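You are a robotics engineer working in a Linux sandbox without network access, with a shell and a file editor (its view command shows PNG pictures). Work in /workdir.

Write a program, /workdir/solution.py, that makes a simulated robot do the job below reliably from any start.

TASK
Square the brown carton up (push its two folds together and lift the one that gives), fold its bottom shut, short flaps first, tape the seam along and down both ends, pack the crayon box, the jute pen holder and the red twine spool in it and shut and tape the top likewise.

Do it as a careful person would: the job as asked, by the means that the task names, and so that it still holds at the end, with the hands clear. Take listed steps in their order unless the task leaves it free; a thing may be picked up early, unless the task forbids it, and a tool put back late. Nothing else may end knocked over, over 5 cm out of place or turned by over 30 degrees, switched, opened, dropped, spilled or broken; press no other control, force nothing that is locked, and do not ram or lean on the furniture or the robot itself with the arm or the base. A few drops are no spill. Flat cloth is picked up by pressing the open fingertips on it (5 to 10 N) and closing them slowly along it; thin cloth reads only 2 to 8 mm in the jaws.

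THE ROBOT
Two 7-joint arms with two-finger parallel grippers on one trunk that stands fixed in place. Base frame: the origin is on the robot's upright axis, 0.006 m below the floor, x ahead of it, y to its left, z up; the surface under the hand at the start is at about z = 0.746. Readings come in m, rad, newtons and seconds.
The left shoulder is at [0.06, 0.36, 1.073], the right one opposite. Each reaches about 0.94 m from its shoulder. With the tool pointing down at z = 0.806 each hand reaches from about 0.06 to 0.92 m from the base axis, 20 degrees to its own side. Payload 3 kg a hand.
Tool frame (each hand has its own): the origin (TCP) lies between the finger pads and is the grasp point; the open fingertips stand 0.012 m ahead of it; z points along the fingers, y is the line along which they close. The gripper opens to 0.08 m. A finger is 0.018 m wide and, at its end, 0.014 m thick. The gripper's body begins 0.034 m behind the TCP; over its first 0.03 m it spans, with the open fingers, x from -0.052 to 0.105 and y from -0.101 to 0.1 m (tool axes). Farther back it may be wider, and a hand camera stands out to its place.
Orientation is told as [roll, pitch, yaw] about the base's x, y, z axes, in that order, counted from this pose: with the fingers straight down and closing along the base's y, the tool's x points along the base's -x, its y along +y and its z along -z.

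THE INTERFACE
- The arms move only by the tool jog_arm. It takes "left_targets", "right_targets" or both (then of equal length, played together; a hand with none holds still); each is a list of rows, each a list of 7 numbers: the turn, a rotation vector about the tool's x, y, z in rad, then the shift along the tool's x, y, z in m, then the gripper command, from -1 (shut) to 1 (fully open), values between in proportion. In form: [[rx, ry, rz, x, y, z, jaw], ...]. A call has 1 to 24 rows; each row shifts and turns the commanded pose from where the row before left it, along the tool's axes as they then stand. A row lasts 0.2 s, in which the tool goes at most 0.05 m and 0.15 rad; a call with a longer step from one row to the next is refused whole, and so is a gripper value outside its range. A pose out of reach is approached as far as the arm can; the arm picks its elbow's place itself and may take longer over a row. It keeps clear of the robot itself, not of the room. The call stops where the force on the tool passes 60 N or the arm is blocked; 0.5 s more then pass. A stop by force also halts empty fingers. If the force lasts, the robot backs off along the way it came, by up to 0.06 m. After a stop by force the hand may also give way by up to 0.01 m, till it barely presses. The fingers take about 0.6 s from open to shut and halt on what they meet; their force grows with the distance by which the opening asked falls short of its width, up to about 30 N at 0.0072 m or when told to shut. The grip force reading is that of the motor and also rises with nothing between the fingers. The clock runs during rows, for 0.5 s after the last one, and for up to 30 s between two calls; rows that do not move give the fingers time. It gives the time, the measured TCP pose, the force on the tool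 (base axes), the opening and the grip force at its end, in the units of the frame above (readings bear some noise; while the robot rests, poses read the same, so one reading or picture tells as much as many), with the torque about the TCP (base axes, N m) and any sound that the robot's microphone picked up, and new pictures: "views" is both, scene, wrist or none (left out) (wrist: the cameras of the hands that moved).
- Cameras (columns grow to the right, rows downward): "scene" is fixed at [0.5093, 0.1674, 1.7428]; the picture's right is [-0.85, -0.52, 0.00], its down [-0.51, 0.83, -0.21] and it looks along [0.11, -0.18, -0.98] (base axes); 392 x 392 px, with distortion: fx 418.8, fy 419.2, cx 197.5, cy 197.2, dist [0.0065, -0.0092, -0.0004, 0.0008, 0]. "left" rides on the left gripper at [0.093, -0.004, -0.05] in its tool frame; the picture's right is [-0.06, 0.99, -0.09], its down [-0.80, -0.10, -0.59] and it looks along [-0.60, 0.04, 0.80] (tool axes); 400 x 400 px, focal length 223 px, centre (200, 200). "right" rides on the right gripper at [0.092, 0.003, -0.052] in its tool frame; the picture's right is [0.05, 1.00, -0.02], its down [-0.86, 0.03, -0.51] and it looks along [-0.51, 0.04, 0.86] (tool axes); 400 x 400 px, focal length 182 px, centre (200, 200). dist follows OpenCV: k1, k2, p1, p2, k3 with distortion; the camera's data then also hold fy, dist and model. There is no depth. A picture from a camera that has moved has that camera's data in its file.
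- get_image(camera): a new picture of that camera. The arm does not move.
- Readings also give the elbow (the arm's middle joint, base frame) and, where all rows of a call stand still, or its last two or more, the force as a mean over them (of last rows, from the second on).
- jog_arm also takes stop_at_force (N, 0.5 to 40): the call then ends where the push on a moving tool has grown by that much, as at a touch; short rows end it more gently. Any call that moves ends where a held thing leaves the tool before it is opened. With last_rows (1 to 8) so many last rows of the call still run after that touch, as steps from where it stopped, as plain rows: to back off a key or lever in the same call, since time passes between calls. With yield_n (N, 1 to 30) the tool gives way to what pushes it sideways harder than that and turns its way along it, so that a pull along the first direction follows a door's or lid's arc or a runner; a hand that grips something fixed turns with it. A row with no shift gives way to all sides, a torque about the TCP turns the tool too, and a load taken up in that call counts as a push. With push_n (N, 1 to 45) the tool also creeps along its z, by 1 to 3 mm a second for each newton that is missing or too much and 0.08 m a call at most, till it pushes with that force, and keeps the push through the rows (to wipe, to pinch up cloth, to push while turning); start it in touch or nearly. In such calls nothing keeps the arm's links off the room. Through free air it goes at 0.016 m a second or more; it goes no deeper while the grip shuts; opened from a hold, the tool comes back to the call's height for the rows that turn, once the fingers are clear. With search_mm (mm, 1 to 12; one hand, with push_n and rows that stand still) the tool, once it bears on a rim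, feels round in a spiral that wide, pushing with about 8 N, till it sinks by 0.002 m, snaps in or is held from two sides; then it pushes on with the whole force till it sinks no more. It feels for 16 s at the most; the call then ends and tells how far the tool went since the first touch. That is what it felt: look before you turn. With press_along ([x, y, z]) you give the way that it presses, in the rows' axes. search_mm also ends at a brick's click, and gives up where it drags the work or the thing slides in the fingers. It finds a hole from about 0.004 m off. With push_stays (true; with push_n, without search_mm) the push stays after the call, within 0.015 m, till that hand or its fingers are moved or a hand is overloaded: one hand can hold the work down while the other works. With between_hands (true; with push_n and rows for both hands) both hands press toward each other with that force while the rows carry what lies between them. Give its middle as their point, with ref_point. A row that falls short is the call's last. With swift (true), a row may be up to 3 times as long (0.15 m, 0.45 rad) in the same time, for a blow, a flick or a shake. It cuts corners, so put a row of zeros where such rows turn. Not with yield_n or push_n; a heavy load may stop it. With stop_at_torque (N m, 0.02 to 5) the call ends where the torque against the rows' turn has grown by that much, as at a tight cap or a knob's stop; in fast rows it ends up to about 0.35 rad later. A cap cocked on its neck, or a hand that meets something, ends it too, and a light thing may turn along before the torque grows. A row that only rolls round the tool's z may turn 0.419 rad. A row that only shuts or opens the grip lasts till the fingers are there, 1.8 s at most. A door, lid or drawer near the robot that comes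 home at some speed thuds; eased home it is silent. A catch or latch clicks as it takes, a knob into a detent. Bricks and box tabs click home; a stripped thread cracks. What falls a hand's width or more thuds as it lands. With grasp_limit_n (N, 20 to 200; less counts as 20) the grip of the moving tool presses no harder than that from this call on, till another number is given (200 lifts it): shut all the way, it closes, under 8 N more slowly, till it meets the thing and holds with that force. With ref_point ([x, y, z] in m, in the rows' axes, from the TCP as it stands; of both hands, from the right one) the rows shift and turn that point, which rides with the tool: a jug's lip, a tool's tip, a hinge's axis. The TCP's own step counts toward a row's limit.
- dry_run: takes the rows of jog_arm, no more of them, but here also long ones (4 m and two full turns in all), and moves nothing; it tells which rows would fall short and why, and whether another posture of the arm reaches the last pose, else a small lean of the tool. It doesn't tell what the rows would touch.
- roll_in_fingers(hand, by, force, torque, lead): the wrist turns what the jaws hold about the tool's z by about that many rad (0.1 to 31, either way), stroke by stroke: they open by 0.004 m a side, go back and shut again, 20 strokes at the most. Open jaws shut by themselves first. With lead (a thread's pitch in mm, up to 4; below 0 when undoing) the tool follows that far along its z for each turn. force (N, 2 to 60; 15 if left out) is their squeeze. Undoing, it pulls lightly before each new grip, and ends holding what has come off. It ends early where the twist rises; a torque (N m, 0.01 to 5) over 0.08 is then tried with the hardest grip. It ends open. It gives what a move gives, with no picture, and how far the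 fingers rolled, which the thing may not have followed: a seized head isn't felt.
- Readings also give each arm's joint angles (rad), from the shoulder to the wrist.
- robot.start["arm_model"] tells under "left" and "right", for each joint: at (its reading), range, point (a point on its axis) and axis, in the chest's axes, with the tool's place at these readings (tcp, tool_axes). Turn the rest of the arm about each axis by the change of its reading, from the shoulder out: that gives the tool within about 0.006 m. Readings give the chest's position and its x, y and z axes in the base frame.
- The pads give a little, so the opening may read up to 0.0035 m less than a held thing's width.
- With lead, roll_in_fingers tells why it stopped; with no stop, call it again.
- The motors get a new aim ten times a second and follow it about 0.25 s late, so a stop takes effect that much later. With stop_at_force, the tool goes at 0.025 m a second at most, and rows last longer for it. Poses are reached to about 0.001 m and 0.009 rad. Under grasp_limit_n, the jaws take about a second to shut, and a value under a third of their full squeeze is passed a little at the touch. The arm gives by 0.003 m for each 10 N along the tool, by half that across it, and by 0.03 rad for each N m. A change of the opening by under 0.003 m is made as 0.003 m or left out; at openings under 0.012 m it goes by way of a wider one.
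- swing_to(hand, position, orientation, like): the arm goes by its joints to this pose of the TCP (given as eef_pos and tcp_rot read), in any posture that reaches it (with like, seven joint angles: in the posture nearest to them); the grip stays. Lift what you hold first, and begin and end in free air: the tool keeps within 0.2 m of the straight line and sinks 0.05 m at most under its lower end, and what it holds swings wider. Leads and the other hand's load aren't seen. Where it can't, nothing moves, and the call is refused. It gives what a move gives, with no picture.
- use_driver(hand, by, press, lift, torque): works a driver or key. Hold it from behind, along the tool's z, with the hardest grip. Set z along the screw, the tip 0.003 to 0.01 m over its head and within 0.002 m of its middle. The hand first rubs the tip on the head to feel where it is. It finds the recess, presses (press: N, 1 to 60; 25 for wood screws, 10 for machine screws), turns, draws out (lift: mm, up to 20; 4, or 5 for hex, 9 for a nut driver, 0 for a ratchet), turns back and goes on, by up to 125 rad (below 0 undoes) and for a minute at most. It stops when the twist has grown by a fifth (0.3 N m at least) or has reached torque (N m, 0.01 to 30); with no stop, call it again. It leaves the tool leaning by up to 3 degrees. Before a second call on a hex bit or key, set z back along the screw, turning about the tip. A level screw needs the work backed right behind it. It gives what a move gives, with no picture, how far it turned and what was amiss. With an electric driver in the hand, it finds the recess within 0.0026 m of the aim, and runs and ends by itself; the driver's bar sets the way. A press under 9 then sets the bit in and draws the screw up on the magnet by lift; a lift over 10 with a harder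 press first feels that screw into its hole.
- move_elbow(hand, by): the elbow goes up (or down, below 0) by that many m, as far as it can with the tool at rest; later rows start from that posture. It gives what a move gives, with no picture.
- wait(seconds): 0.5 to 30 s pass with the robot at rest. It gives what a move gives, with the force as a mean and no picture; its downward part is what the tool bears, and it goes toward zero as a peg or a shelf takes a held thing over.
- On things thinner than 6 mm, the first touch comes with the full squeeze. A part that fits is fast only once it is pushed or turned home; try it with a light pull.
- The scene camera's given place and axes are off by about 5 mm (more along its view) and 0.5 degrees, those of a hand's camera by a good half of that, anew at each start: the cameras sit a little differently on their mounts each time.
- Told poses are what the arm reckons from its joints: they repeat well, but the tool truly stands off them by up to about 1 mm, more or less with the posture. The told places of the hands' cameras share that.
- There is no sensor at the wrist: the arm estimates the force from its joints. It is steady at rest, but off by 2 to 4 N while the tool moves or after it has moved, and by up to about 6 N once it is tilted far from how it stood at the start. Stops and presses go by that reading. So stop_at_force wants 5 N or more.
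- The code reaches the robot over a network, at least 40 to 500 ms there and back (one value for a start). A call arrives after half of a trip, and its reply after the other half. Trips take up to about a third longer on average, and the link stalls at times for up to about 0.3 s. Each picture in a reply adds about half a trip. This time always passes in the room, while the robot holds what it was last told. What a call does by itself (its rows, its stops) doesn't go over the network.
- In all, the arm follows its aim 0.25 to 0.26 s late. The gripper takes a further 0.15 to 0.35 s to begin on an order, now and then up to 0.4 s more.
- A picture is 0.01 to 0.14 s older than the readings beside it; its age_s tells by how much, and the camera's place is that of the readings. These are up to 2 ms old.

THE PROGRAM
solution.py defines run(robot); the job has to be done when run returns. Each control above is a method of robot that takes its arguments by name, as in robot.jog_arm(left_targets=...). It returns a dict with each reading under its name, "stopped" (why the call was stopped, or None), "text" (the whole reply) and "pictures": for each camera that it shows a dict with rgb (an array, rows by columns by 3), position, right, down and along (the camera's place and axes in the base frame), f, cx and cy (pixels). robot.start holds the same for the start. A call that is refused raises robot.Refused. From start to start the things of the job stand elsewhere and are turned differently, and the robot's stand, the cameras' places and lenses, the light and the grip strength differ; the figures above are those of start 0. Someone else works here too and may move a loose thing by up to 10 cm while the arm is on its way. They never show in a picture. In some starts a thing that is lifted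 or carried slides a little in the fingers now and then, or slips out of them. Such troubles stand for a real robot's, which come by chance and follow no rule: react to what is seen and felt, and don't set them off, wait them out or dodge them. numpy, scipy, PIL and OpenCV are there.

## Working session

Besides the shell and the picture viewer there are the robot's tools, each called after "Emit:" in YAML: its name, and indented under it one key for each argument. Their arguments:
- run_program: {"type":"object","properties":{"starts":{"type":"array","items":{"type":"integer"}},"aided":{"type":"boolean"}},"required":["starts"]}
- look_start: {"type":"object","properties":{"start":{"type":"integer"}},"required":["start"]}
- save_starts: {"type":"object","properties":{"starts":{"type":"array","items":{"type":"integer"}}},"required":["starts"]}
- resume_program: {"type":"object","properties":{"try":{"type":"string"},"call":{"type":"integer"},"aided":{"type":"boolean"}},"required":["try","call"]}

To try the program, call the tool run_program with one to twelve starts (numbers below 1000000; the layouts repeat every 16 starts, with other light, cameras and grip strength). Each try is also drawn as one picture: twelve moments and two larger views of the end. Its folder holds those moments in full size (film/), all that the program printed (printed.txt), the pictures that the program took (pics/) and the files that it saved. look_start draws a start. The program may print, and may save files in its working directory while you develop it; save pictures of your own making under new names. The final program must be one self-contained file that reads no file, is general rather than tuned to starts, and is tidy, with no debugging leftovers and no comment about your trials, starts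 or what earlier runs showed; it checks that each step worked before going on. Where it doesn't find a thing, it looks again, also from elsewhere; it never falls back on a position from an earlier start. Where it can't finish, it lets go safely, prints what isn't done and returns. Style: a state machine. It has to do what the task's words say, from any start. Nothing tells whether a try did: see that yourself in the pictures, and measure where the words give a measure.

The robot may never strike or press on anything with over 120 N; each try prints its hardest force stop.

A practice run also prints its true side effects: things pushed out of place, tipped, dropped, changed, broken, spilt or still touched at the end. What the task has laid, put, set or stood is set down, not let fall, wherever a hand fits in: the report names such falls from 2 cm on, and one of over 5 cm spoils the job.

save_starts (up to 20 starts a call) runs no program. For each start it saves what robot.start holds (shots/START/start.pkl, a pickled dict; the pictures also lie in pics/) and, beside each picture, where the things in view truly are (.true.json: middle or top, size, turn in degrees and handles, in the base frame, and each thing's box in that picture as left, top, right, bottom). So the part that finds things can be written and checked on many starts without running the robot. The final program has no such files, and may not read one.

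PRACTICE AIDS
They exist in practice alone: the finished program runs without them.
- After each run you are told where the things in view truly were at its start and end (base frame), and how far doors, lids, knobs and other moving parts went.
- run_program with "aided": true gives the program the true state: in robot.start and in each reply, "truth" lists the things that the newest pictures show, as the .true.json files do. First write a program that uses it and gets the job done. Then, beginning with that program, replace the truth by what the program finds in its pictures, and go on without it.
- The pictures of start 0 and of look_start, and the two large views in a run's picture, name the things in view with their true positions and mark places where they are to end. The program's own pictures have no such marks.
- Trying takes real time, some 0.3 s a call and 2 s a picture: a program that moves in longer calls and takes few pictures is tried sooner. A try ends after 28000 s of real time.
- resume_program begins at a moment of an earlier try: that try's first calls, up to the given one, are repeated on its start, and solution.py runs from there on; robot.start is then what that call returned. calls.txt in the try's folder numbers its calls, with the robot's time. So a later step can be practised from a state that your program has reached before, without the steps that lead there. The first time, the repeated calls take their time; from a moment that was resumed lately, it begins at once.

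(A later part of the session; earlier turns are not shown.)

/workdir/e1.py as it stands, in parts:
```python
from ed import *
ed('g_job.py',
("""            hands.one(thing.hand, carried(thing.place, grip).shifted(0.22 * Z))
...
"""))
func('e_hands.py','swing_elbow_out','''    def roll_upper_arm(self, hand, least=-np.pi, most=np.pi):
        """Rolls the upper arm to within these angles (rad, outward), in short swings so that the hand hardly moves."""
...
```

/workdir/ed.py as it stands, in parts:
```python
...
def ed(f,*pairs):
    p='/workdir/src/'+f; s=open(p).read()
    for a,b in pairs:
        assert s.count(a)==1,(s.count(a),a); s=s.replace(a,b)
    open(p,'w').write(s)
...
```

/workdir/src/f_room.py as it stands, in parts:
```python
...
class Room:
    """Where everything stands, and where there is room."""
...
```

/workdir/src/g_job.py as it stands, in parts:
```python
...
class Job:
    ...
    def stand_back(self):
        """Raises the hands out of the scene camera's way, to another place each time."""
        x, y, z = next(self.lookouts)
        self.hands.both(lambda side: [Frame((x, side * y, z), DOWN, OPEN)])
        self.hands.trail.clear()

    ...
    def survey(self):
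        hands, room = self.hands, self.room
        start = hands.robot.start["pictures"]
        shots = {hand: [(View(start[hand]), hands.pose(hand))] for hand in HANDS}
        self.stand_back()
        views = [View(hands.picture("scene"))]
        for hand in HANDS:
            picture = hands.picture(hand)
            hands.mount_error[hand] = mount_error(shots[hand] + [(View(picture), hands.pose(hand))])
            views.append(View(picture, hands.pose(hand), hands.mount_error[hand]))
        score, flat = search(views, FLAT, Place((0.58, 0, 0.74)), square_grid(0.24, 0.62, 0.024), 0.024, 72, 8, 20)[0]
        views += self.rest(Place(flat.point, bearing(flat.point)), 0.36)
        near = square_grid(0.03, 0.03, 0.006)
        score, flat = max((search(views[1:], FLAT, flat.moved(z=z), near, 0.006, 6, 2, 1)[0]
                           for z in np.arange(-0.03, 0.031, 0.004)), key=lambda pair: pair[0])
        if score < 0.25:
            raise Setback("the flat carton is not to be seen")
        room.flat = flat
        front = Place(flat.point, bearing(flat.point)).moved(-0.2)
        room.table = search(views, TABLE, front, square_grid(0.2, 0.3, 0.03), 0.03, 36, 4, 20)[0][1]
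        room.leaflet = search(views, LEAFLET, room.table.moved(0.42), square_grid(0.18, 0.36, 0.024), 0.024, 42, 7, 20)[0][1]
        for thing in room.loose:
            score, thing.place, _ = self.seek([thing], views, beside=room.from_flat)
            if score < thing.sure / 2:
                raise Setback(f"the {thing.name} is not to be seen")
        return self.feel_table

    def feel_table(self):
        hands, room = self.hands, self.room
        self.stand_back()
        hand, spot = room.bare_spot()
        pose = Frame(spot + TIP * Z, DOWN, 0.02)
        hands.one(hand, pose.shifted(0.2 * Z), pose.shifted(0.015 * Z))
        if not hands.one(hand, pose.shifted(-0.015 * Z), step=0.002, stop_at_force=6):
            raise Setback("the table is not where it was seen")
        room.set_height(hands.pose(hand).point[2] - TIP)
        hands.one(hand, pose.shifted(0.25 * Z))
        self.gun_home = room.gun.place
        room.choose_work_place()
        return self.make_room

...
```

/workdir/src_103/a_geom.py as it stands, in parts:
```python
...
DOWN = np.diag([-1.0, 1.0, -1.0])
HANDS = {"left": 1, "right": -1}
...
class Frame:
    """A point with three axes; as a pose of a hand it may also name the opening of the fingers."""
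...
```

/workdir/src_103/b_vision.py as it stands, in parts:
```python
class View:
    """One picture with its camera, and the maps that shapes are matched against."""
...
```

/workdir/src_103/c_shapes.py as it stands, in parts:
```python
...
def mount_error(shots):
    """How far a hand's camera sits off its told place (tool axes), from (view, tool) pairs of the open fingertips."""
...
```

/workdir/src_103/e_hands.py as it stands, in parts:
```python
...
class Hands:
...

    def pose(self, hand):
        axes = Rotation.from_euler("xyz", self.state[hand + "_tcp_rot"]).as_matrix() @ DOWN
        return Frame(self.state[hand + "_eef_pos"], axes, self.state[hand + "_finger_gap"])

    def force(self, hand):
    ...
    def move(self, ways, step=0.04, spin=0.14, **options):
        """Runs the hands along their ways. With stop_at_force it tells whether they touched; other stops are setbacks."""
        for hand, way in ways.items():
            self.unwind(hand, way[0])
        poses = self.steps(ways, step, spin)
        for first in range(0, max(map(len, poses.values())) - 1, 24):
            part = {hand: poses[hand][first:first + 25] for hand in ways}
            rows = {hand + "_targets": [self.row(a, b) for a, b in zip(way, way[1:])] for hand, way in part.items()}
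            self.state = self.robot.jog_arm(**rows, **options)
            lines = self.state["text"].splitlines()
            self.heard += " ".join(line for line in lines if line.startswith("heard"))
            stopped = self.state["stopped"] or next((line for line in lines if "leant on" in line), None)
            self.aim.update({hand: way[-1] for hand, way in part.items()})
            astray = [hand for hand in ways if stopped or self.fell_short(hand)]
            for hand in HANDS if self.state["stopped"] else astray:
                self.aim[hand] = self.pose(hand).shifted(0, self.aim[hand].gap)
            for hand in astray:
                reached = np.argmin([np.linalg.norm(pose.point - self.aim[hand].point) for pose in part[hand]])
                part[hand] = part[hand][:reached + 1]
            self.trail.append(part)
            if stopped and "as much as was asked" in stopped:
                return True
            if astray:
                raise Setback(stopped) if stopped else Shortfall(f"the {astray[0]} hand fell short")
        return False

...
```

```bash
cd /workdir && sed -n 1,298p src/f_room.py
```

```text
LEANS = (-20, 0, 25, 45)


class Thing:
    """Something that is picked up. Its discs (x, y, radius, height) cover it; grips are hand poses in its frame."""

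    sizes = slack = ()
    period, squeeze, sure, hand, place = 0, 20, 0.27, "left", None

    def find(self, views, around, shifts, step):
        return search(views, self.shape(*self.sizes), around, shifts, step, self.period / 2, 15)[0]

    def cover(self):
        discs = np.array(self.discs(), float)
        discs[:, :2] = self.place.world(discs[:, :3] * (1, 1, 0))[:, :2]
        return discs

    def hull(self, place=None):
        rims = [circle((x, y, z), radius + 0.003, 12)[:, :3] for x, y, radius, height in self.discs() for z in (0, height)]
        return (place or self.place).world(np.vstack(rims))

    def working_grips(self):
        return self.grips()

    def far_grips(self):
        """Grips that reach farther than the others, but are only good for dragging the thing."""
        return []

    def tumbles(self):
        """The thing in the other ways in which it may lie after a fall."""
        return []


class Gun(Thing):
    name, period, squeeze, sure, hand, width = "tape gun", 360, 200, 0.45, "right", 0.022
    points_ahead = property(lambda self: abs(wrap(self.place.yaw - 20)) < 110)

    def shape(self):
        return GUN

    def discs(self):
        return [(*GUN_HUB[:2], 0.056, 0.06), (0.145, -0.012, 0.035, 0.056), (*GUN_ROLLER[:2], 0.02, 0.056),
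                *((x, 0, 0.016, 0.042) for x in (-0.095, -0.06, -0.025, 0.01))]

    def grips(self):
        """With the camera on the robot's side, so that the wrist can turn the gun to point ahead."""
        return [Frame((GUN_GRIP, 0, 0.029), tool_axes(-Z, -X if self.points_ahead else X), 0.06)]

    def far_grips(self):
        return [Frame((x, 0, 0.033), leaning(toward(side), lean, end * X), 0.055) for end in (-1, 1) for x, side, lean in
                ((-0.02, 0, 0), (-0.02, 90, 28), (-0.02, -90, 28), (-0.095, 90, 28), (-0.095, -90, 28), (-0.095, 180, 28))]

    def working_grips(self):
        return self.grips() if self.points_ahead else []

    def tumbles(self):
        yield FlippedGun()
        for spin, side in ((68, -99), (141, -99), (-83, 83)):
            yield ToppledGun(self, spin, side)


class CrayonBox(Thing):
    name, period, sure = "crayon box", 180, 0.22
    sizes, slack, shape = (0.05, 0.025, 0.024), (0.004, 0.002, 0.002), staticmethod(box_shape)
    width = property(lambda self: 2 * self.sizes[1])

    def discs(self):
        return [(x, 0, 0.033, self.sizes[2]) for x in (-0.028, 0.028)]

    def grips(self, leans=LEANS, off_middle=0.0, depth=0.004):
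        return [Frame((end * off_middle, 0, self.sizes[2] - depth), leaning(-end * X, lean, end * X), self.width + 0.022)
                for end in (1, -1) for lean in leans]

    def working_grips(self):
        """Near either end and leaning back over the box, as the hand has to lean to get down into the carton."""
        return self.grips([10], 0.033, 0)


class Round(Thing):
    width = property(lambda self: 2 * self.sizes[0])

    def discs(self):
        return [(0, 0, *self.sizes)]

    def grips(self, leans=LEANS):
        return [Frame((0, 0, self.sizes[1] - 0.01), leaning(-toward(yaw), lean, toward(yaw)), min(self.width + 0.022, OPEN))
                for yaw in range(0, 360, 15) for lean in leans]

    def working_grips(self):
        return self.grips([self.lean])

    def tumbles(self):
        grip = Frame((0, 0, self.sizes[1] - 0.014), leaning(X, 45, X), OPEN)
        yield Toppled(self, lying_shape(*self.sizes, self.red), 0, [grip], self.width)


class Spool(Round):
    name, lean, sure, red = "twine spool", 26, 0.4, True
    sizes, slack, shape = (0.0245, 0.043), (0.0015, 0.0015), staticmethod(spool_shape)


class Holder(Round):
    name, lean, sure, red = "pen holder", -5, 0.33, False
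    sizes, slack, shape = (0.028, 0.071), (0.003, 0.005), staticmethod(holder_shape)


class Toppled(Thing):
    """A thing that lies on the rim of its first disc, spun about it by so many degrees."""

    period, askew = 360, 20

    def __init__(self, thing, shape, spin, grips, width):
        self.name, self.hand, self.squeeze, self.width = thing.name, thing.hand, thing.squeeze, width
        x, y, self.radius, _ = thing.discs()[0]
        self.middle, axes = vec(x, y, 0), turn(Y, -90) @ turn(Z, spin)
        self.lie = Frame(self.radius * Z - axes @ self.middle, axes)
        self.own_shape, self.own_grips = shape, grips

    def shape(self):
        return posed(self.own_shape, self.lie)

    def grips(self):
        return [carried(self.lie, grip) for grip in self.own_grips]

    def ways(self, grip):
        """The hand's way up from here, and down to where the thing is let go: askew, but so that it sinks on its foot."""
        axes = self.lie.axes.T @ grip.axes
        onward = toward(bearing(axes[:, 2]))
        rim, tilt = self.middle + self.radius * onward, turn(np.cross(Z, onward), self.askew)
        last = Frame(rim + tilt @ (self.lie.local(grip.point) - rim), tilt @ axes, 0)
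        return [grip.shifted(0.1 * Z, 0)], [last.shifted(0.12 * Z), last]


class ToppledGun(Toppled):
    """The tape gun on its edge. It is taken by its roll, from the side with that bearing."""

    sure, askew = 0.22, 45

    def __init__(self, gun, spin, side):
        grips = [Frame(vec(*GUN_HUB[:2], 0.028) + 0.036 * toward(side), tool_axes(-toward(side), toward(side + quarter)), OPEN)
                 for quarter in (-90, 90)]
        super().__init__(gun, edgewise_shape(-spin), spin, grips, 0.054)


class FlippedGun(Thing):
    """The tape gun with its plate up."""

    name, period, hand, width, far_grips = Gun.name, Gun.period, Gun.hand, Gun.width, Gun.far_grips

    def shape(self):
        return posed(GUN_FROM_BELOW, Frame(0.058 * Z, turn(X, 180)))

    def grips(self):
        return [Frame((-0.088, 0, 0.023), tool_axes(-Z, end * X), 0.06) for end in (-1, 1)]

    def ways(self, grip):
        """Held lightly by the end of its handle, it swings between the fingers: up to hang, and down on its other side."""
        length = GUN_ROLLER[0] - grip.point[0]

        def raised(angle, axes, drag=0.0):
            x = GUN_ROLLER[0] - length * cos(angle) + drag * sin(angle)
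            return Frame((x, 0, 0.029 * cos(angle) + (length + 0.012) * sin(angle)), axes, 0)

        up = [raised(angle, grip.axes) for angle in range(10, 91, 10)]
        # Its foot is dragged a little on the way down, so that it cannot stand against the hand like a strut.
        down = [raised(angle, turn(Y, -angle / 3) @ turn(Z, 180) @ grip.axes, 0.05) for angle in range(90, -1, -10)]
        return [*up, up[-1].shifted(0.03 * Z)], [down[0].shifted(0.03 * Z), *down]


def carried(place, grip):
    return Frame(place.world(grip.point), place.axes @ grip.axes, grip.gap)


def twist(hand, axes):
    """By how many degrees a hand that points down is turned from where it is most at ease."""
    return wrap(bearing(axes[:, 0]) - HANDS[hand] * 110)


def hand_balls(pose):
    """Balls that cover a hand: their middles in the base frame, and their radii."""
    balls = [(0, y, z, 0.024) for y in np.linspace(-0.08, 0.08, 7) for z in (-0.056, -0.09)]
    balls += [(0, side * (pose.gap / 2 + y), z, 0.01) for side in (-1, 1) for y, z in ((0.006, 0.003), (0.017, -0.024))]
    balls += [(0.09, 0, -0.063, 0.022), (-0.04, 0, -0.06, 0.02), (0, 0, -0.15, 0.05), (0, 0, -0.22, 0.055)]
    balls = np.array(balls)
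    return pose.world(balls[:, :3]), balls[:, 3]


def beyond(place, points, x0, y0, x1, y1):
    """The distance of points from an oblong that is given in a frame."""
    local = place.local(points)[..., :2]
    return np.linalg.norm(local - np.clip(local, (x0, y0), (x1, y1)), axis=-1)


class Room:
    """Where everything stands, and where there is room."""

    SHOULDERS = {"left": vec(0.06, 0.36, 1.073), "right": vec(0.06, -0.36, 1.073)}

    def __init__(self):
        self.table = self.leaflet = self.flat = self.work = self.rolling = None
        self.backed = HANDS["left"]
        self.gun, self.box, self.spool, self.holder = Gun(), CrayonBox(), Spool(), Holder()
        self.loose = [self.gun, self.spool, self.holder, self.box]

    @property
    def goods(self):
        """What is still to be packed, in order."""
        return [thing for thing in (self.box, self.spool, self.holder) if thing in self.loose]

    def set_height(self, z):
        for place in (self.table, self.leaflet, self.flat, *(thing.place for thing in self.loose)):
            place.point[2] = z

    def from_leaflet(self, points):
        x, y, z = np.moveaxis(self.leaflet.local(points), -1, 0)
        face = (z * LEAFLET_LEAN - x * LEAFLET_TOP) / np.hypot(LEAFLET_LEAN, LEAFLET_TOP)
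        return np.max([face, np.abs(y) - LEAFLET_HALF, x - LEAFLET_DEPTH, z - LEAFLET_TOP], 0)

    def from_rim(self, points):
        x, y, _ = np.moveaxis(self.table.local(points), -1, 0)
        return np.minimum(x, TABLE_HALF - np.abs(y))

    def from_wall(self, points):
        """The distance from the wall along the table's left end, and from the window sill in front of it."""
        x, y, _ = np.moveaxis(self.table.local(points), -1, 0)
        return TABLE_HALF - y - SILL * (x < 0.05)

    def wrist_room(self, points):
        """What is left between the wall and the widest part of a wrist at these points."""
        return self.from_wall(points) - 0.13

    def from_thing(self, thing, points):
        discs = thing.cover()
        aside = np.linalg.norm(points[..., None, :2] - discs[:, :2], axis=-1) - discs[:, 2]
        return np.maximum(aside, points[..., None, 2] - self.table.point[2] - discs[:, 3]).min(-1)

    def others(self, thing=None):
        return [other for other in self.loose if other.place and not (thing and other.name == thing.name)]

    def clearance(self, points, but=None):
        things = [self.from_thing(thing, points) for thing in self.others(but)]
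        return np.min([self.from_leaflet(points), self.from_wall(points), *things], 0)

    def from_flat(self, points):
        return beyond(self.flat, points, -FLAT_DEPTH, -FLAT_HALF, FLAT_DEPTH, FLAT_HALF)

    def from_work(self, points, thing):
        """A thing's distance from where carton and hands pass low over the table, also to take the gun and the crayon box."""
        tall = thing is self.holder
        zones = [*product((self.work, self.rolling), [(-0.14, -0.24, 0.14, 0.21), (-0.05, -0.31, 0.08, 0.4 if tall else 0.3)]),
                 *((low.place, (-0.05, -0.105, 0.05, 0.105)) for low in (self.gun, self.box) if tall and low in self.loose)]
        if thing is self.box:  # behind the carton, the forearm would come down on the flaps
            behind = 2 * self.rolling.point - self.forearm(thing.hand, self.rolling.point)
            zones.append((Place(behind, self.rolling.yaw), (0, -0.13, 0.16, 0.13)))
        for _, x, way in self.slides():
            zones += product(way, [(-FLAT_DEPTH, -FLAT_HALF, FLAT_DEPTH, FLAT_HALF), (x - 0.03, -0.255, x + 0.03, 0.255)])
        return np.min([beyond(place, points, *bounds) for place, bounds in zones], 0)

    def slides(self):
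        """How the flat carton gets to where it is squared: which hands, at what x on its folds, through which places.

        While only one hand reaches, that one pushes it on, and steers it by pushing off the middle."""
        flat, goal = self.flat, self.squaring
        for _ in range(4):
            if all(self.stretch(hand, flat.at(FOLD_GRIP, side * 0.125, 0.22)) < 0.79 for hand, side in HANDS.items()):
                break
            hand, yaw = self.nearer_hand(flat.point), np.clip(goal.yaw - flat.yaw, -25, 25)
            way = [flat, *flat.way_to(flat.moved(yaw=yaw / 2).moved(y=-0.07 * HANDS[hand], yaw=yaw / 2))]
            yield [hand], -HANDS[hand] * yaw / 280, way
            flat = way[-1]
        yield list(HANDS), FOLD_GRIP, [flat, *flat.way_to(goal)]

    @property
    def squaring(self):
        return self.rolling.moved(y=-0.035 * self.backed)

    def stretch(self, hand, points):
        return np.linalg.norm(points - self.SHOULDERS[hand], axis=-1)

    def within_reach(self, hand, pose):
        """A pose of a hand, drawn toward its shoulder if the arm is too short for it."""
        wrist = pose.at(z=-WRIST)
        return pose.shifted(max(self.stretch(hand, wrist) - 0.76, 0) * toward(bearing(self.SHOULDERS[hand] - wrist)))

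    def forearm(self, hand, wrist):
        """Where the forearm ends beside a wrist."""
        return wrist + 0.088 * toward(bearing(self.SHOULDERS[hand] - wrist))

    def nearer_hand(self, point):
        return min(HANDS, key=lambda hand: self.stretch(hand, point))

    def lookout(self, hand, point):
        """The spot nearest to a point that a hand reaches above all that stands on the table."""
        spots = self.table.moved(0.25, z=0.31).world(square_grid(0.25, TABLE_HALF, 0.02))
        stretch = self.stretch(hand, spots + WRIST * Z)
        spots = spots[(self.wrist_room(spots) > 0.02) & (stretch > 0.38) & (stretch < 0.72)]
        return spots[np.linalg.norm(spots - point, axis=1).argmin()]
```

```bash
cd /workdir && cp -r src src_106 && python3 - <<'E'
from ed import *
ed('e_hands.py',
('''    def pose(self, hand):
        axes = Rotation.from_euler("xyz", self.state[hand + "_tcp_rot"]).as_matrix() @ DOWN
        return Frame(self.state[hand + "_eef_pos"], axes, self.state[hand + "_finger_gap"])
''','''    def pose(self, hand, state=None):
        state = state or self.state
        axes = Rotation.from_euler("xyz", state[hand + "_tcp_rot"]).as_matrix() @ DOWN
        return Frame(state[hand + "_eef_pos"], axes, state[hand + "_finger_gap"])
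'''),
('''            if stopped and "as much as was asked" in stopped:
''','''            if stopped and "stop_at_force" in options and "the force on the tool" in stopped:
'''))
ed('g_job.py',
('''        hands, room = self.hands, self.room
        start = hands.robot.start["pictures"]
        shots = {hand: [(View(start[hand]), hands.pose(hand))] for hand in HANDS}
        self.stand_back()
''','''        self.room = room = Room()
        hands, start = self.hands, self.hands.robot.start
        self.stand_back()
'''),
('''            hands.mount_error[hand] = mount_error(shots[hand] + [(View(picture), hands.pose(hand))])
''','''            hands.mount_error[hand] = mount_error([(View(start["pictures"][hand]), hands.pose(hand, start)),
                                                   (View(picture), hands.pose(hand))])
'''),
('step=0.002, stop_at_force=6','step=0.0013, stop_at_force=6'))
E
cat src/dev.py; grep -h "as much as was asked" -r runs/0[0-3]*/printed.txt runs/0[0-3]*/log.txt 2>/dev/null | cut -c1-260 | grep "force" | head -3; sed -n 200,480p src/g_job.py
```

```text
# ---------------- DEV ONLY ----------------
import pickle, base64, zlib, traceback, sys, io
np.set_printoptions(precision=3, suppress=True, linewidth=170)
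_log=open('log.txt','w')
def L(*a): _log.write(' '.join(map(str,a))+'\n'); _log.flush()
def print(*a): L('!!',*a)
I=lambda v:','.join(str(int(round(x))) for x in v)
class Spy:
    def __init__(s,r,n): s.r=r; s.n=n; s.start=r.start; s.Refused=r.Refused; s.T={}; s.fresh=set(); s.note(r.start); s.pics=[]; s.job=None; s.state='x'
    def note(s,r):
        t=r.get('truth') or []
        if isinstance(t,dict): t=t['things']
        if t: s.T.update({x['name'].replace('brown carton ',''):x for x in t})
    def __getattr__(s,k):
        f=getattr(s.r,k)
        def g(**a):
            s.n+=1; r=f(**a); s.note(r)
            if 'left_elbow' in r: open('joints.txt','a').write(f"{s.n} {r['left_joint angles']} {r['left_elbow']} {r['right_joint angles']} {r['right_elbow']}\n")
            if k=='dry_run' and 'fall short' in r['text']: L('   dry',r['text'][:170])
            if k=='get_image':
                c=a['camera']; h=s.job.hands; t=None if c=='scene' else (h.pose(c).point,h.pose(c).axes,h.pose(c).gap,h.mount_error[c])
                pickle.dump((s.state,c,r['pictures'][c],t,dict(s.T)),open(f'p{s.n:03d}.pkl','wb'))
            return r
        return g
    def truth(s,new=False):
        o=sorted([''.join(w[0] for w in n.split()[:2]).upper()+f"={t['now']:.0f}" for n,t in s.T.items() if 'now' in t and abs(t['now'])>0.5 and n not in('back wall','right wall')],key=lambda x:x[1]+x[0])
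        old,s.old=s.__dict__.get('old',[]),list(o)
        if new: o=[x for x in o if x not in old and abs(int(x[3:]))>2]
        for n in('brown carton','back wall','red tape gun','crayon box','red twine spool','jute pen holder','carton leaflet'):
            t=s.T.get(n)
            if t:
                x=f"{n.split()[-1]}:{I(1000*np.array(t['centre']))}/{t.get('yaw') or 0:.0f}"+(f"/t{t['tilt']:.0f}" if t.get('tilt') else '')
                v=np.r_[1000*np.array(t['centre']),t.get('yaw') or 0,t.get('tilt') or 0]
                if abs(v-s.__dict__.get('o'+n,0)).max()>(3.5 if new else 1): o.append(x); s.__dict__['o'+n]=v
        return ' '.join(o)
P=lambda p:f'{I(p.point*1000)}/{p.yaw:.1f}'
class _Un(pickle.Unpickler):
    def persistent_load(s,k): return globals()[k]
class _Pk(pickle.Pickler):
    def persistent_id(s,o): return o.__name__ if isinstance(o,type) and globals().get(o.__name__) is o and o.__module__==Job.__module__ else None
def run(robot):
    spy=Spy(robot,RESUME[0] if RESUME else 0)
    mv=Hands.move
    def move(h,ways,*a,**k):
        n=len(h.heard); r=None
        try: r=mv(h,ways,*a,**k); return r
        finally:
            f=sys._getframe(1)
            while f.f_code.co_name in('one','both','grip','through','roll','move'): f=f.f_back
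            o=f'  {spy.n} {f.f_code.co_name}:{f.f_lineno}'
            for c in ways:
                p=h.pose(c); t=ways[c][-1]; o+=f" | {c[0]} {I(p.point*1000)} "+(f"e={I((p.point-t.point)*1000)} r={np.degrees(np.linalg.norm(h.row(p,t)[:3])):.0f} " if np.abs(np.array(h.row(p,t)[:6])*(.1,.1,.1,1,1,1)).max()>0.0025 else '')+f"F={I(h.force(c))} g={p.gap*1000:.0f}"+(f" T={np.array(h.state[c+'_wrist_torque'])@p.axes[:,2]:.2f}" if 0.018<p.gap<0.026 else '')
            L(o,h.heard[n:].replace('heard: ',''),(h.state['stopped'] or '').replace('stopped in ','').replace('the force on the tool ','')[:60],spy.truth(True),*[l for l in h.state['text'].splitlines() if not l.startswith(('t:','left','right','chest','heard','hardest','stop','truth','pic'))][:2])
    Hands.move=move
    def spyon(o,name,fmt):
        f=o[name] if isinstance(o,dict) else getattr(o,name)
        def g(*a,**k): r=f(*a,**k); L('  >',spy.n,name,fmt(r,*a)); return r
        o.__setitem__(name,g) if isinstance(o,dict) else setattr(o,name,g)
    def cf(r,*a):
        c=r[1]; o=f'{r[0]:.2f} {c.stance} {P(c.place)} {c.flaps} skew {c.skew} moved {I(1000*a[0].place.local(c.place.point)[:2])}'
        if 'back wall' in spy.T and 'brown carton' in spy.T: o+=' err '+I(1000*(c.place.point-(np.array(spy.T['brown carton']['centre'])+spy.T['brown carton' if c.stance=='lying' else 'back wall']['centre'])/2)[:2])
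        return o
    spyon(Carton,'fitted',cf)
    spyon(View,'red_share',lambda r,*a:f'{r:.3f}')
    spyon(Carton,'tape_contrast',lambda r,*a:I(r*100))
    spyon(Thing,'find',lambda r,*a:f'{a[0].name} {r[0]:.2f} {P(r[1])}')
    spyon(globals(),'polish',lambda r,*a:f'{P(r[0])} {np.round(r[1]*1000,1)}')
    spyon(Job,'hunt',lambda r,j,*a:r and f'{type(r).__name__} {P(r.place)}')
    spyon(Job,'see_flat',lambda r,j,*a:P(j.room.flat))
    spyon(Room,'choose_work_place',lambda r,m:f'work {P(m.work)} flat {P(m.flat)} table {P(m.table)} leaflet {P(m.leaflet)}')
    job=Job(spy); first=None
    if RESUME:
        name,d,hd=_Un(io.BytesIO(zlib.decompress(base64.b64decode(RESUME[1])))).load(); d['lost']=d.get('lost') or d.pop('dropped',None); job.__dict__.update(d); job.hands.__dict__.update(hd); first=getattr(job,name)
    spy.job=job; st=Job.step
    def step(j,state):
        name=spy.state=state.__name__; L(f"== {spy.n} {name} t={j.hands.state['t']:.0f}",spy.truth())
        f=open(f's{spy.n:03d}_{name}.pkl','wb'); _Pk(f).dump((name,{k:v for k,v in j.__dict__.items() if k!='hands'},{k:v for k,v in j.hands.__dict__.items() if k not in('robot','state')})); f.close()
        if name in STOP and spy.n>(RESUME[0] if RESUME else 0): return None
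        return st(j,state)
    Job.step=step
    try: job.run(first)
    except Exception: L('EXC',traceback.format_exc()[-900:])
    L('== end',spy.n,spy.truth())
[touch] t=6.9 stop=stopped in row 1 (left hand): the force on the tool changed by as much as was asked; the commanded pose now lies on the row's line, as far along as the tool got
[touch] t=9.7 stop=stopped in row 1 (right hand): the force on the tool changed by as much as was asked; the commanded pose now lies on the row's line, as far along as the tool got
[r] t=13.5 stop=stopped in row 1 (right hand): the force on the tool changed by as much as was asked; the commanded pose now lies on the row's line, as far along as the tool got
        for grip in sorted(grips, key=cost):
            pose = carried(thing.place, grip)
            if self.hand_clearance(pose, thing) < -0.015:
                break
            if self.room.stretch(thing.hand, pose.at(z=-WRIST)) < 0.8 and self.hands.reaches(thing.hand, pose.shifted(0.22 * Z), pose):
                return grip
        return None

    def approach(self, thing, grips):
        """Brings the hand to just above a thing, looking at it twice on the way, and gives the grip out of grips()."""
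        hands, seen = self.hands, True
        for _ in range(4):
            grip = seen and self.choose_grip(thing, grips())
            if not grip:
                break
            hands.one(thing.hand, carried(thing.place, grip).shifted(0.22 * Z))
            hands.raise_elbow(thing.hand)
            hands.trail.clear()
            for height in (0.13, 0.05):
                was = thing.place
                hands.one(thing.hand, carried(was, grip).shifted(height * Z), step=0.025)
                seen = self.see_thing(thing)
                if not (seen and was.near(thing.place, 0.02, 15)):
                    break
            else:
                return grip
            hands.retrace()
        self.lost = self.lost or thing
        raise Setback(f"the {thing.name} is " + ("out of reach" if seen else "not where it was seen"))

    def take(self, thing, grips=None):
        hands, hand, grip = self.hands, thing.hand, self.approach(thing, grips or thing.grips)
        pose = carried(thing.place, grip)
        if hands.one(hand, pose.shifted(0.04 * Z), pose, step=0.005, stop_at_force=8):
            self.lost = self.lost or thing
            raise Setback(f"the fingers met something on the way down to the {thing.name}")
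        excess = hands.grip(hand, 0, grasp_limit_n=thing.squeeze) - thing.width
        if not -0.008 < excess < 0.008 + 0.03 * abs(grip.axes[2, 1]):  # a slanting grip is wider
            raise Setback(f"the fingers did not get the {thing.name}")
        self.held = thing
        return grip

    def put(self, pose, place, deeper=0.002):
        """Lowers what is held to a pose of the hand, or until it stands, and leaves it at that place."""
        hands, thing, hand = self.hands, self.held, self.held.hand
        if self.lost_hold():
            raise Setback(f"the {thing.name} has slipped out")
        hands.one(hand, pose.shifted(0.02 * Z, 0), step=0.02)
        hands.one(hand, pose.shifted(-deeper * Z, 0), step=0.003, stop_at_force=8)
        hands.grip(hand, hands.pose(hand).gap + 0.014)
        hands.trail.clear()
        self.held, thing.place = None, place
        if abs(pose.axes[2, 1]) > 0.3:  # a finger is under it
            hands.one(hand, hands.aim[hand].shifted(-0.08 * pose.axes[:, 2]), step=0.008)
        hands.one(hand, hands.aim[hand].shifted(0.2 * Z), step=0.025)

    def park(self, thing, place=None):
        """Carries a thing out of the way, or to a place, as low as the others allow, and sets it down."""
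        def merit(lift):
            steps = [step.moved(z=lift) for step in way]
            return min(0, *(self.hand_clearance(carried(step, grip), thing) for step in steps),
                       *(self.clearance(thing.hull(step), thing).min() - 0.012 for step in steps)) - 0.02 * lift

        self.make_way(thing.hand)
        grip = self.take(thing)
        place = place or self.room.parking(thing, grip)
        before, after = (twist(thing.hand, end.axes @ grip.axes) for end in (thing.place, place))
        way = [thing.place, *thing.place.way_to(Place(place.point, thing.place.yaw + after - before))]
        lift = max((0.085 if thing is self.room.gun else 0.02, 0.09, 0.15, 0.22, 0.29), key=merit)
        self.hands.one(thing.hand, *(carried(step, grip).shifted(lift * Z, 0) for step in way), step=0.025)
        self.put(carried(way[-1], grip), way[-1])

    # Squaring the carton and turning it

    def square(self):
        """One hand backs a fold while the other pushes the opposite fold toward it and lifts it, if it gives."""
        hands, flat, side = self.hands, self.room.flat, self.room.backed
        backer, lifter = list(HANDS)[::side]
        outward = side * flat.left

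        def fold(angle):
            return flat.point + outward * (FLAT_HALF - 0.04 * min(1, 1 - cos(angle)))

        def backing(angle, push, rise=0.0):
            lean = np.clip((angle - 50) / 2, 0, 22)
            height = 0.001 + 0.018 * sin(lean)
            block = vec(0.046 * cos(lean) - 0.055 * sin(lean), height + 0.046 * sin(lean) + 0.055 * cos(lean))
            inward = min(-BOARD * sin(angle), ((block[1] - BOARD) * cos(angle) - BOARD) / sin(angle) - block[0])
            axes = leaning(outward, lean, outward)
            return Frame(fold(angle) - outward * (inward + push) + Z * (height + rise) - axes @ (-0.009, 0, TIP), axes, 0.04)

        def lifting(angle, push, rise=0.0):
            axes = leaning(-outward, 4.5, -flat.ahead)
            pad = fold(angle) - outward * (0.22 + 0.15 * cos(angle) + BOARD * sin(angle) - push)
            return Frame(pad + Z * (0.003 + 0.15 * sin(angle) + rise) - axes @ (0, -side * OPEN / 2, TIP), axes, OPEN)

        def through(stations, step=0.005):
            hands.move({backer: [backing(*s) for s in stations], lifter: [lifting(*s) for s in stations]}, step=step)

        through([(2, -0.015, 0.15), (2, -0.008, 0.02), (2, -0.008)], 0.03)
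        through([(2, 0.01), (4, 0.014), (7, 0.016), (10, 0.012)])
        through([(15, 0.008), (20, 0.006), (30, 0.005), (40, 0.004), (48, 0.003)])
        if np.linalg.norm(hands.force(lifter)) > 16:
            self.room.backed = -side
            raise Setback(f"the {lifter} fold does not give")
        through([(angle, 0.003) for angle in range(60, 91, 10)])
        hands.move({backer: [backing(97, 0.003)], lifter: [lifting(97, 0.003, -0.003)]}, step=0.005)
        hands.one(backer, backing(97, -0.012), backing(97, -0.02, 0.003), backing(97, -0.025, 0.04),
                  backing(97, -0.1, 0.15), backing(97, -0.14, 0.25))
        hands.one(lifter, *(lifting(angle, 0, -0.004) for angle in (100, 110, 120, 127, 133, 127, 120, 110, 100, 90)),
                  lifting(90, -0.005, 0.05), step=0.01)
        self.carton = Carton(Place(fold(90) - 0.11 * outward, flat.yaw), "lying", skew=14 * side)
        return self.stand_up

    def roll_over(self, half, grasp, release, tilt):
        """Both hands squeeze the carton, lift it, roll its near side up and set it on the rolling place, which it gives.

        grasp and release are where the fingertips are at first and at last, as (ahead, up) from the carton's place."""
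        hands, place = self.hands, self.carton.place
        goal = Place(self.room.rolling.point, place.yaw)
        start, target = place.at(grasp[0], 0, grasp[1]), goal.at(release[0], 0, release[1])
        top = vec(*(start + target)[:2] / 2, place.point[2] + 0.192)

        def squeeze(side, point, roll, reach=half - 0.003):
            camera, dip = Z * sin(roll) - place.ahead * cos(roll), tilt * roll / 90
            axes = tool_axes(-side * place.left * cos(dip) - camera * sin(dip), camera)
            return Frame(point + side * place.left * (reach + 0.009 * sin(dip)) - axes @ (0, 0, TIP), axes, 0.03)

        def above(side, off, rise, lean):
            outward = side * place.left
            return Frame(start + (half + off) * outward + rise * Z, leaning(outward, lean, -place.ahead), 0.03)

        def beside(side, rise):
            return squeeze(side, start + rise * Z, 0, half + 0.025 + 0.12 * max(sin(-side * self.carton.skew), 0))

        hands.both(lambda side: [above(side, 0.11, 0.16, 0), above(side, 0.06, 0.14, 50)])
        hands.raise_elbow("left")
        hands.both(lambda side: [beside(side, 0.11)])
        hands.raise_elbow("left")
        hands.both(lambda side: [beside(side, 0)])
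        hands.both(lambda side: [squeeze(side, start, 0)], step=0.005)
        hands.both(lambda side: [squeeze(side, top, roll) for roll in range(0, 91, 10)]
                   + [squeeze(side, target + 0.01 * Z, 90)], step=0.02, spin=0.1)
        hands.both(lambda side: [squeeze(side, target, 90), squeeze(side, target, 90, half + 0.025)], step=0.004)
        hands.trail.clear()
        hands.both(lambda side: [squeeze(side, vec(*target[:2], place.point[2] + 0.28), 90, half + 0.035)])
        return goal

    def stand_up(self):
        if abs(self.see_carton().skew) > 35:
            raise Setback("the carton does not stay square")
        place = self.roll_over(HALF_LENGTH, (0, 0.118), (0.04, 0.129), 0)
        self.see_carton(place=place, stance="across", skew=0)
        return self.fold_short

    def tip_on_end(self):
        place = self.roll_over(HALF_WIDTH, (0, 0.129), (0.035, 0.114), 8)
        self.see_carton(place=place.moved(0.035), stance="on end")
        return self.set_upright

    def set_upright(self):
        place = self.roll_over(HALF_WIDTH, (-0.035, 0.145), (0.031, 0.09), 8)
        self.see_carton(place=place, stance="along", upright=True, flaps=(0, 0, 0, 0), shut=False)
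        return self.spread

    def bring_back(self):
        """The hands straddle two opposite corners of a carton that has been pushed away, and slide it to the work place."""
        place, work = self.carton.place, self.room.work

        def hold(side, off, rise=0.0):
            outward, corner = side * toward(135), vec(-side * HALF_LENGTH, side * HALF_WIDTH, self.carton.top - 0.018 + rise)
            return touching(leaning(outward, 12 if side > 0 else 0, outward), 0.05, corner + (off - 0.025) * outward, outward)

        def through(*stations, **pace):
            self.hands.both(lambda side: [carried(at, hold(side, *how)) for at, *how in stations], **pace)

        through((place, 0.018, 0.08), (place, 0.018))
        through(*((at, -0.002) for at in (place, *place.way_to(work))), (work, 0.018), step=0.008)
        self.hands.trail.clear()
        through((work, 0.018, 0.12))
        if not self.see_carton(place=work).place.near(work, 0.03, 10):
            raise Setback("the carton did not come along")
        return self.tape

    def swivel(self, stance):
        """The right hand pinches a long flap and turns the carton by a quarter, back onto the work place."""
        carton, work = self.carton, self.room.work
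        outward, quarter = (X, -90) if carton.stance == "across" else (-Y, 90)
        axes = tool_axes(-Z, np.cross(outward, Z))
        pinch = Frame(outward * HALF_WIDTH + Z * (carton.top + 0.058), axes, 0)
        lean = -0.06 * sin(carton.flaps[3]) * outward
        first = carried(carton.place, pinch.shifted(lean, 0.06))
        self.hands.move({"left": [self.hands.aim["left"].shifted(0.12 * carton.place.left)],
                         "right": [first.shifted(0.08 * Z), first]})
        self.hands.one("right", carried(carton.place, pinch.shifted(0, 0.04)), step=0.01)
        if not 0.0015 < self.hands.grip("right", 0, grasp_limit_n=200) < 0.006:
            raise Setback("the fingers did not get the flap")
        self.hands.one("right", *(carried(place, pinch) for place in carton.place.way_to(work.moved(yaw=quarter), 20)))
        self.hands.grip("right", 0.05)
        self.hands.one("right", self.hands.aim["right"].shifted(0.08 * Z))
        self.see_carton(place=work, stance=stance)

    # The flaps

    def on_flap(self, side, angle, radius, lean, off=0.0, face=1):
        """A fingertip on the flap at one side, `radius` from its crease; face is 1 outside and -1 inside."""
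        carton = self.carton
        outward = side * carton.place.left
        along, normal = Z * cos(angle) - outward * sin(angle), face * (outward * cos(angle) + Z * sin(angle))
        if carton.stance == "across":
            crease = carton.place.at(0.004, side * HALF_LENGTH, carton.middle + SHORT_HINGE) - 0.008 * carton.place.ahead
            axes, fingers = leaning(outward, lean, toward(carton.place.yaw + side * 158)), (-side,)
        else:
            crease = carton.place.at(0, side * HALF_WIDTH, carton.middle + LONG_HINGE)
            axes, fingers = leaning(outward, lean, outward), (-1, 1)
        return touching(axes, 0.06, crease + along * radius + normal * (0.002 + off), normal, fingers)

    def fold_short(self):
        """Bends the short flaps far in, so that they spring back to about level.

        They bind on the long flaps if the carton has sprung out of square. Pushing off their middles works against that,
        and where they bind even so, the fingertips drag the carton square."""
        hands, carton = self.hands, self.carton
        squaring = self.room.backed * (-1 if carton.upright else 1) * carton.place.ahead
        free = [(0, 0.055, 40), (15, 0.054, 40), (30, 0.052, 38), (45, 0.05, 35)]
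        tight = [(57, 0.047, 33), (69, 0.044, 30), (80, 0.04, 25), (90, 0.036, 20), (105, 0.032, 20), (120, 0.03, 20)]
        deep = [(135, 0.03, 20), (150, 0.03, 12), (166, 0.03, 8), (180, 0.03, 0)]

        def through(stations, drag=0.0):
            return lambda side: [self.on_flap(side, *s).shifted(side * (drag - 0.005) * squaring) for s in stations]

        hands.both(through([(0, 0.13, 30, 0.04), (0, 0.055, 40, 0.015)]))
        hands.both(through(free), step=0.006)
        drag = 0
        for station in tight:
            for drag in (drag, 0.0055, 0.01):
                hands.both(through([station], drag), step=0.003)
                load = np.mean([np.linalg.norm(hands.force(hand)) for hand in HANDS])
                if load < 14:
                    break
            if load > 18:
                raise Setback("the short flaps bind")
        hands.both(through(deep, drag), step=0.003)
        hands.both(through((tight + deep)[:1:-1] + [(90, 0.03, 25, 0.12)], drag), step=0.012)
        if not self.see_carton(flaps=(95, 95, *carton.flaps[LONG])).short_level:
            raise Setback("the short flaps do not stay level")
        return self.turn_along

    def square_again(self):
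        """Each hand pinches a long flap and they shift the carton square, which frees short flaps that bind."""
        hands, carton = self.hands, self.carton

        def pinch(side, skew, gap, rise=0.0):
            point = vec(-side * HALF_WIDTH, side * (0.08 + HALF_WIDTH * sin(skew)), carton.top + 0.058 + rise)
            return carried(carton.place, Frame(point, leaning(side * Y, 10, side * Y), gap))

        hands.both(lambda side: [pinch(side, carton.skew, 0.05, rise) for rise in (0.09, 0.04)])
        hands.both(lambda side: [pinch(side, carton.skew, 0.05)], step=0.01)
        hands.both(lambda side: [pinch(side, carton.skew, 0)] * 3, grasp_limit_n=200)
        hands.both(lambda side: [pinch(side, -3 * np.sign(carton.skew), 0)], step=0.002)
        hands.both(lambda side: [pinch(side, 0, 0.05)] * 3 + [pinch(side, 0, 0.05, 0.09)])
        return self.turn_along if self.see_carton(skew=0).short_level else self.fold_short

    def turn_along(self):
        self.swivel("along")
        return self.fold_long

    def turn_across(self):
        self.swivel("across")
        return self.fold_short

    def fold_long(self):
        first = int(min(0, *self.carton.flaps[LONG]))

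        def arc(angles):
            return lambda side: [self.on_flap(side, angle, 0.055 - 0.015 * max(angle, 0) / 90, 35) for angle in angles]

        self.hands.both(lambda side: [self.on_flap(side, first, 0.14, 35, 0.04), self.on_flap(side, first, 0.055, 35, 0.02)])
        if self.hands.both(arc([*range(first, 45, 15), 50]), step=0.004, stop_at_force=22):
            self.hands.retrace()
            self.see_carton()
```

```bash
cd /workdir && python3 - <<'E'
from ed import *
ed('e_hands.py',
('''            if stopped and "stop_at_force" in options and "the force on the tool" in stopped:
''','''            if stopped and "as much as was asked" in stopped:
'''))
E
sed -n 480,702p src/g_job.py; cat build.py
```

```text
            self.see_carton()
            return self.turn_across
        self.hands.both(arc((60, 75, 90, 102)), step=0.004)
        self.hands.both(lambda side: arc((75, 60, 45, 30))(side) + [self.on_flap(side, 0, 0.14, 35, 0.04)], step=0.012)
        if min(self.see_carton(flaps=(90, 90, 45, 45)).flaps[LONG]) < 30:
            raise Setback("a long flap sprang back")
        return self.tape

    def spread(self):
        """Bends the long flaps out to let a hand into the carton; bent farther, they would not stay in later."""
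        def arc(angles):
            return lambda side: [self.on_flap(side, -a, 0.055 - a / 9000, 15 + a / 10, face=-1) for a in angles]

        self.hands.both(lambda side: [self.on_flap(side, 0, radius, 15, off, -1)
                                      for radius, off in ((0.14, 0), (0.1, 0.012), (0.055, 0.012))])
        self.hands.both(arc(range(10, 101, 15)), step=0.005)
        self.hands.both(lambda side: arc(range(90, 14, -15))(side) + [self.on_flap(side, -15, 0.14, 15, face=-1)], step=0.012)
        if max(self.see_carton(flaps=(0, 0, -48, -48)).flaps[LONG]) > -35:
            raise Setback("a long flap sprang back")
        return self.pack

    def raise_long(self):
        first = int(min(self.carton.flaps[LONG]))

        def under(side, angle, off=0.0):
            return self.on_flap(side, angle, 0.06, np.interp(angle, (-70, -20), (52, 35)), off)

        def outside(side):
            return under(side, first, 0.01).shifted(0.03 * side * self.carton.place.left)

        self.hands.both(lambda side: [outside(side).shifted(0.1 * Z), outside(side)])
        self.hands.both(lambda side: [under(side, first, 0.01)] + [under(side, a) for a in np.linspace(first, 20, 8)], step=0.006)
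        self.hands.both(lambda side: [under(side, a) for a in (0, -15, -30)] + [under(side, -30).shifted(0.1 * Z)], step=0.015)
        if max(map(abs, self.see_carton(flaps=(0, 0, 0, 0)).flaps[LONG])) > 20:
            raise Setback("a long flap does not stay up")
        return self.turn_across

    # Taping

    def hold_seam(self, pose):
        """The left fingertips press both long flaps flat."""
        self.hands.one("left", pose.shifted(0.12 * Z + 0.12 * self.carton.place.left), pose.shifted(0.07 * Z))
        self.hands.one("left", pose, step=0.006)

    def leave_seam(self):
        pose, aside = self.hands.aim["left"], self.carton.place.at(-0.07, 0.24, self.carton.top + 0.12)
        self.hands.one("left", pose.shifted(0.07 * Z), Frame(aside, pose.axes))

    def roller(self, x, z, pitch, y=0.0):
        """The right hand with the gun's roller x along the seam and z over it, the handle leaning back by pitch."""
        place = self.carton.place
        axes = tool_axes(place.left, Z * cos(pitch) - place.ahead * sin(pitch))
        return Frame(place.at(x, y, self.carton.top + z) - axes @ ROLLER, axes, 0)

    def roll(self, *stations, step=0.006):
        self.hands.one("right", *(self.roller(*station) for station in stations), step=step)
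        if self.hands.pose("right").gap > self.held.width + 0.004:
            raise Setback("the tape gun has twisted in the fingers")

    def press_roller(self, end, z, pitch):
        """Edges the roller toward an end wall until the wrist's torque shows that it presses firmly, and gives its x."""
        lever = -ROLLER @ (cos(pitch), sin(pitch), 0)

        def push_at(x):
            self.roll((end * x, z, pitch))
            return -end * self.carton.place.left @ self.hands.state["right_wrist_torque"] / lever

        x, touches, idle = 0.13, 0, push_at(0.132)
        while x > 0.107:
            x -= 0.001 if touches else 0.002
            push = push_at(x) - idle
            touches += push > 2
            if push > 5.5 or touches > 7:
                return end * x
        raise Setback("the roller does not meet the carton")

    def land_roller(self, x, pitch):
        """Lowers the roller onto the seam until it presses firmly, and gives its height."""
        idle = self.hands.force("right")[2]
        for z in np.linspace(0.007, 0.001, 5):
            self.roll((x, z, pitch), step=0.004)
            if self.hands.force("right")[2] - idle > 5.5:
                break
        return z

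    def lay_leg(self, end, first, last, pitch):
        """Rolls tape along an end wall from one height to another, and gives the roller's x and the pitch.

        If no tape is heard to run, it is done again with the gun pointing more squarely at the wall, so that it can
        press harder before it pries the fingers open."""
        for pitch in pitch - end * np.array([0, 9, 18]):
            self.hands.heard = ""
            x = self.press_roller(end, first, pitch)
            self.roll((x, last, pitch))
            if self.hands.heard.count("rip") > 1 or not self.hands.reaches("right", self.roller(end * 0.132, first, pitch - end * 9)):
                break
        return x, pitch

    def lay_strip(self):
        """Lays tape up the far end, along the seam and down the near end, and cuts it by tipping the blade in.

        The roller passes clear of the two edges, as it would catch on them."""
        place = self.carton.place
        cramped = 0.65 + 2.7 * place.local(self.room.SHOULDERS["right"])[1]
        self.hands.roll_upper_arm("right", least=cramped)  # keeps the forearm off the left hand
        self.hold_seam(Frame(place.at(-0.07, 0, self.carton.top + 0.002), tool_axes(-Z, -place.ahead), OPEN))
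        self.roll((0.138, -LEG, -23), step=0.02)
        x, pitch = self.lay_leg(1, -LEG, -0.005, FAR_PITCH)
        self.roll((x + 0.004, 0, pitch), (x + 0.002, 0.018, -20), (x - 0.017, 0.018, -15), step=0.004)
        z = self.land_roller(x - 0.018, -15)
        self.roll((0.08, z, 0), (0.045, z, 1))
        self.leave_seam()
        self.hands.roll_upper_arm("right", most=1 - 2.8 * cramped)  # keeps the shoulder off the gun's handle
        self.roll((-0.095, z, 10), (-0.1, 0.0035 + z / 2, 55), step=0.008)
        self.hold_seam(self.on_flap(1, 90, FLAP, 30, -0.008).shifted(0.04 * place.ahead))
        self.roll((-0.108, 0.0035 + z / 2, 55), (-0.112, 0.015, 55), (-0.13, 0.015, 60), step=0.003)
        x, _ = self.lay_leg(-1, -0.008, -LEG, NEAR_PITCH)
        self.hands.heard = ""
        self.roll((x, -LEG, 56), (x, -LEG, 46), (x, -LEG, 36))
        if "snap" not in self.hands.heard:
            self.roll((x + 0.003, -LEG, 28))
        self.carton = replace(self.carton, flaps=(90, 90, 90, 90), shut=True)
        self.roll((-0.15, -LEG, 36))

    def straighten_gun(self):
        """The left fingertips push the gun's plate back to where it was before it sagged in the right fingers."""
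        hands, left, was, hanging = self.hands, self.carton.place.left, self.hands.aim["right"], self.roller(0, 0.08, 0)
        push = touching(leaning(left, 45, left), 0.02, hanging.at(-0.11, 0, 0.028), left)
        hands.move({"left": [push.shifted(0.14 * left)], "right": [hanging]})
        hands.one("left", push.shifted(0.05 * left), push, push, step=0.008)
        hands.move({"left": [push.shifted(0.14 * left)], "right": [hanging, was]})

    def tape(self):
        hands, gun, place = self.hands, self.room.gun, self.carton.place
        if not place.near(self.room.work, 0.03, 10):
            return self.bring_back
        way_in = [Frame(place.at(-0.05, -0.3, 0.33), tool_axes(-Z, -place.ahead), 0), self.roller(0.02, 0.08, 0, -0.27)]
        hands.one("left", hands.aim["left"].shifted(0.12 * place.left))
        grip = self.take(gun, gun.working_grips)
        handle = hands.view("right").red_share()
        hands.one("right", hands.aim["right"].shifted(0.05 * Z), step=0.01)
        hands.one("right", hands.aim["right"].shifted(0.25 * Z), *way_in, self.roller(0.14, 0.08, -5))
        if hands.view("right").red_share() > 1.2 * handle:  # the handle has come nearer to the camera
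            self.straighten_gun()
        way_back = len(hands.trail)
        try:
            self.lay_strip()
        except Setback as setback:
            if self.lost_hold():
                raise
            print(setback)
            away = 0.03 * unit(hands.aim["right"].world(ROLLER) - place.at(z=self.carton.top - 0.1))
            with suppress(Setback):
                hands.one("right", hands.aim["right"].shifted(away), step=0.01)
        del hands.trail[way_back:]
        self.leave_seam()
        home = self.gun_home if self.carton.upright else gun.place
        hands.one("right", hands.aim["right"].shifted(0.11 * Z), *way_in[::-1], carried(home, grip).shifted(0.28 * Z, 0))
        self.put(carried(home, grip), home)
        return self.check_tape

    def check_tape(self):
        place, top = self.carton.place, self.carton.top
        views = self.rest(place, top + 0.13, (160, -35)) + self.rest(place, top + 0.22)
        if self.see_carton(views, flaps=(90, 90, 90, 90), shut=True).tape_contrast(views).min() < 0.07:
            self.carton.shut = False
            raise Setback("the strip is not whole")
        self.taped.add(self.carton.side)
        self.setbacks.clear()
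        return self.retrieve if self.lost else self.tidy_up if self.carton.upright else self.tip_on_end

    def gun_at_home(self):
        return self.lost is not self.room.gun and self.room.gun.place.near(self.gun_home, 0.025, 12)

    def tidy_up(self):
        if not self.gun_at_home():
            self.park(self.room.gun, self.gun_home)

    # Packing

    def pack(self):
        """The crayon box is laid across the middle and the other two stand on it, clear of the short flaps' swing."""
        hands, room, place = self.hands, self.room, self.carton.place
        if not room.goods:
            return self.raise_long
        thing = room.goods[0]
        hand, side = thing.hand, HANDS[thing.hand]
        self.make_way(hand)
        grip = self.take(thing, thing.working_grips)
        y, z = 0.004 * side, BOARD
        if thing is not room.box:
            y = np.clip(place.local(room.box.place.point)[1], -0.008, 0.008)
            y += HANDS[room.spool.hand] * (0.031 if thing is room.spool else -0.031)
            z += room.box.sizes[2]
        goal = Place(place.at(0, y, z), place.yaw + side * 90 - bearing(grip.axes[:, 0]))
        pose = carried(goal, grip).shifted(0, 0)
        if thing is room.box:
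            edge, tilt = goal.point - side * thing.sizes[0] * place.left, turn(place.ahead, side * 15)
            pose = Frame(edge + tilt @ (pose.point - edge), tilt @ pose.axes, 0)
        over_flaps = self.carton.top + FLAP + 0.015
        hands.one(hand, hands.aim[hand].shifted(over_flaps * Z), pose.shifted((over_flaps - z) * Z), step=0.03)
        slant = side * (place.yaw - bearing(place.point - room.SHOULDERS[hand]))
        hands.roll_upper_arm(hand, least=(27 - slant) / 25, most=1.15)  # keeps the forearm off the near short flap
        self.put(pose, goal, z - 0.0015)
        if not self.see_thing(thing, 0.04):
            self.lost = thing
            return self.recover
        room.loose.remove(thing)
        self.see_carton()
        return self.pack

    # Setbacks

    def lost_hold(self):
        slipped = "left the tool" in (self.hands.state["stopped"] or "")
        return self.held and (slipped or self.hands.pose(self.held.hand).gap < self.held.width / 2)

    def let_go(self):
        """Takes the hands back out of the work, which also sets down what they hold where it was taken."""
        if self.lost_hold():
            self.lost = self.lost or self.held
            self.lost.place = Place((*self.hands.pose(self.held.hand).point[:2], self.room.table.point[2]))
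            self.hands.trail.clear()
"""build.py final | build.py [stop=a,b] [from=runs/X/sNNN_state.pkl]"""
import sys,glob,base64,zlib,os
o=dict(a.split('=') if '=' in a else (a,1) for a in sys.argv[1:])
s=''.join(open(f).read() for f in sorted(glob.glob('/workdir/src/?_*.py')))
if 'final' not in o:
    r=None
    if 'from' in o: f=glob.glob(o['from'])[0]; r=(int(os.path.basename(f)[1:4]),base64.b64encode(zlib.compress(open(f,'rb').read())).decode()); print(f)
    s+=open('/workdir/src/dev.py').read()+f"RESUME={r!r}\nSTOP={str(o.get('stop','')).split(',')!r}\n"
if 'x' in o: s+=open(o['x']).read()
open('/workdir/solution.py','w').write(s); compile(s,'solution.py','exec')
```

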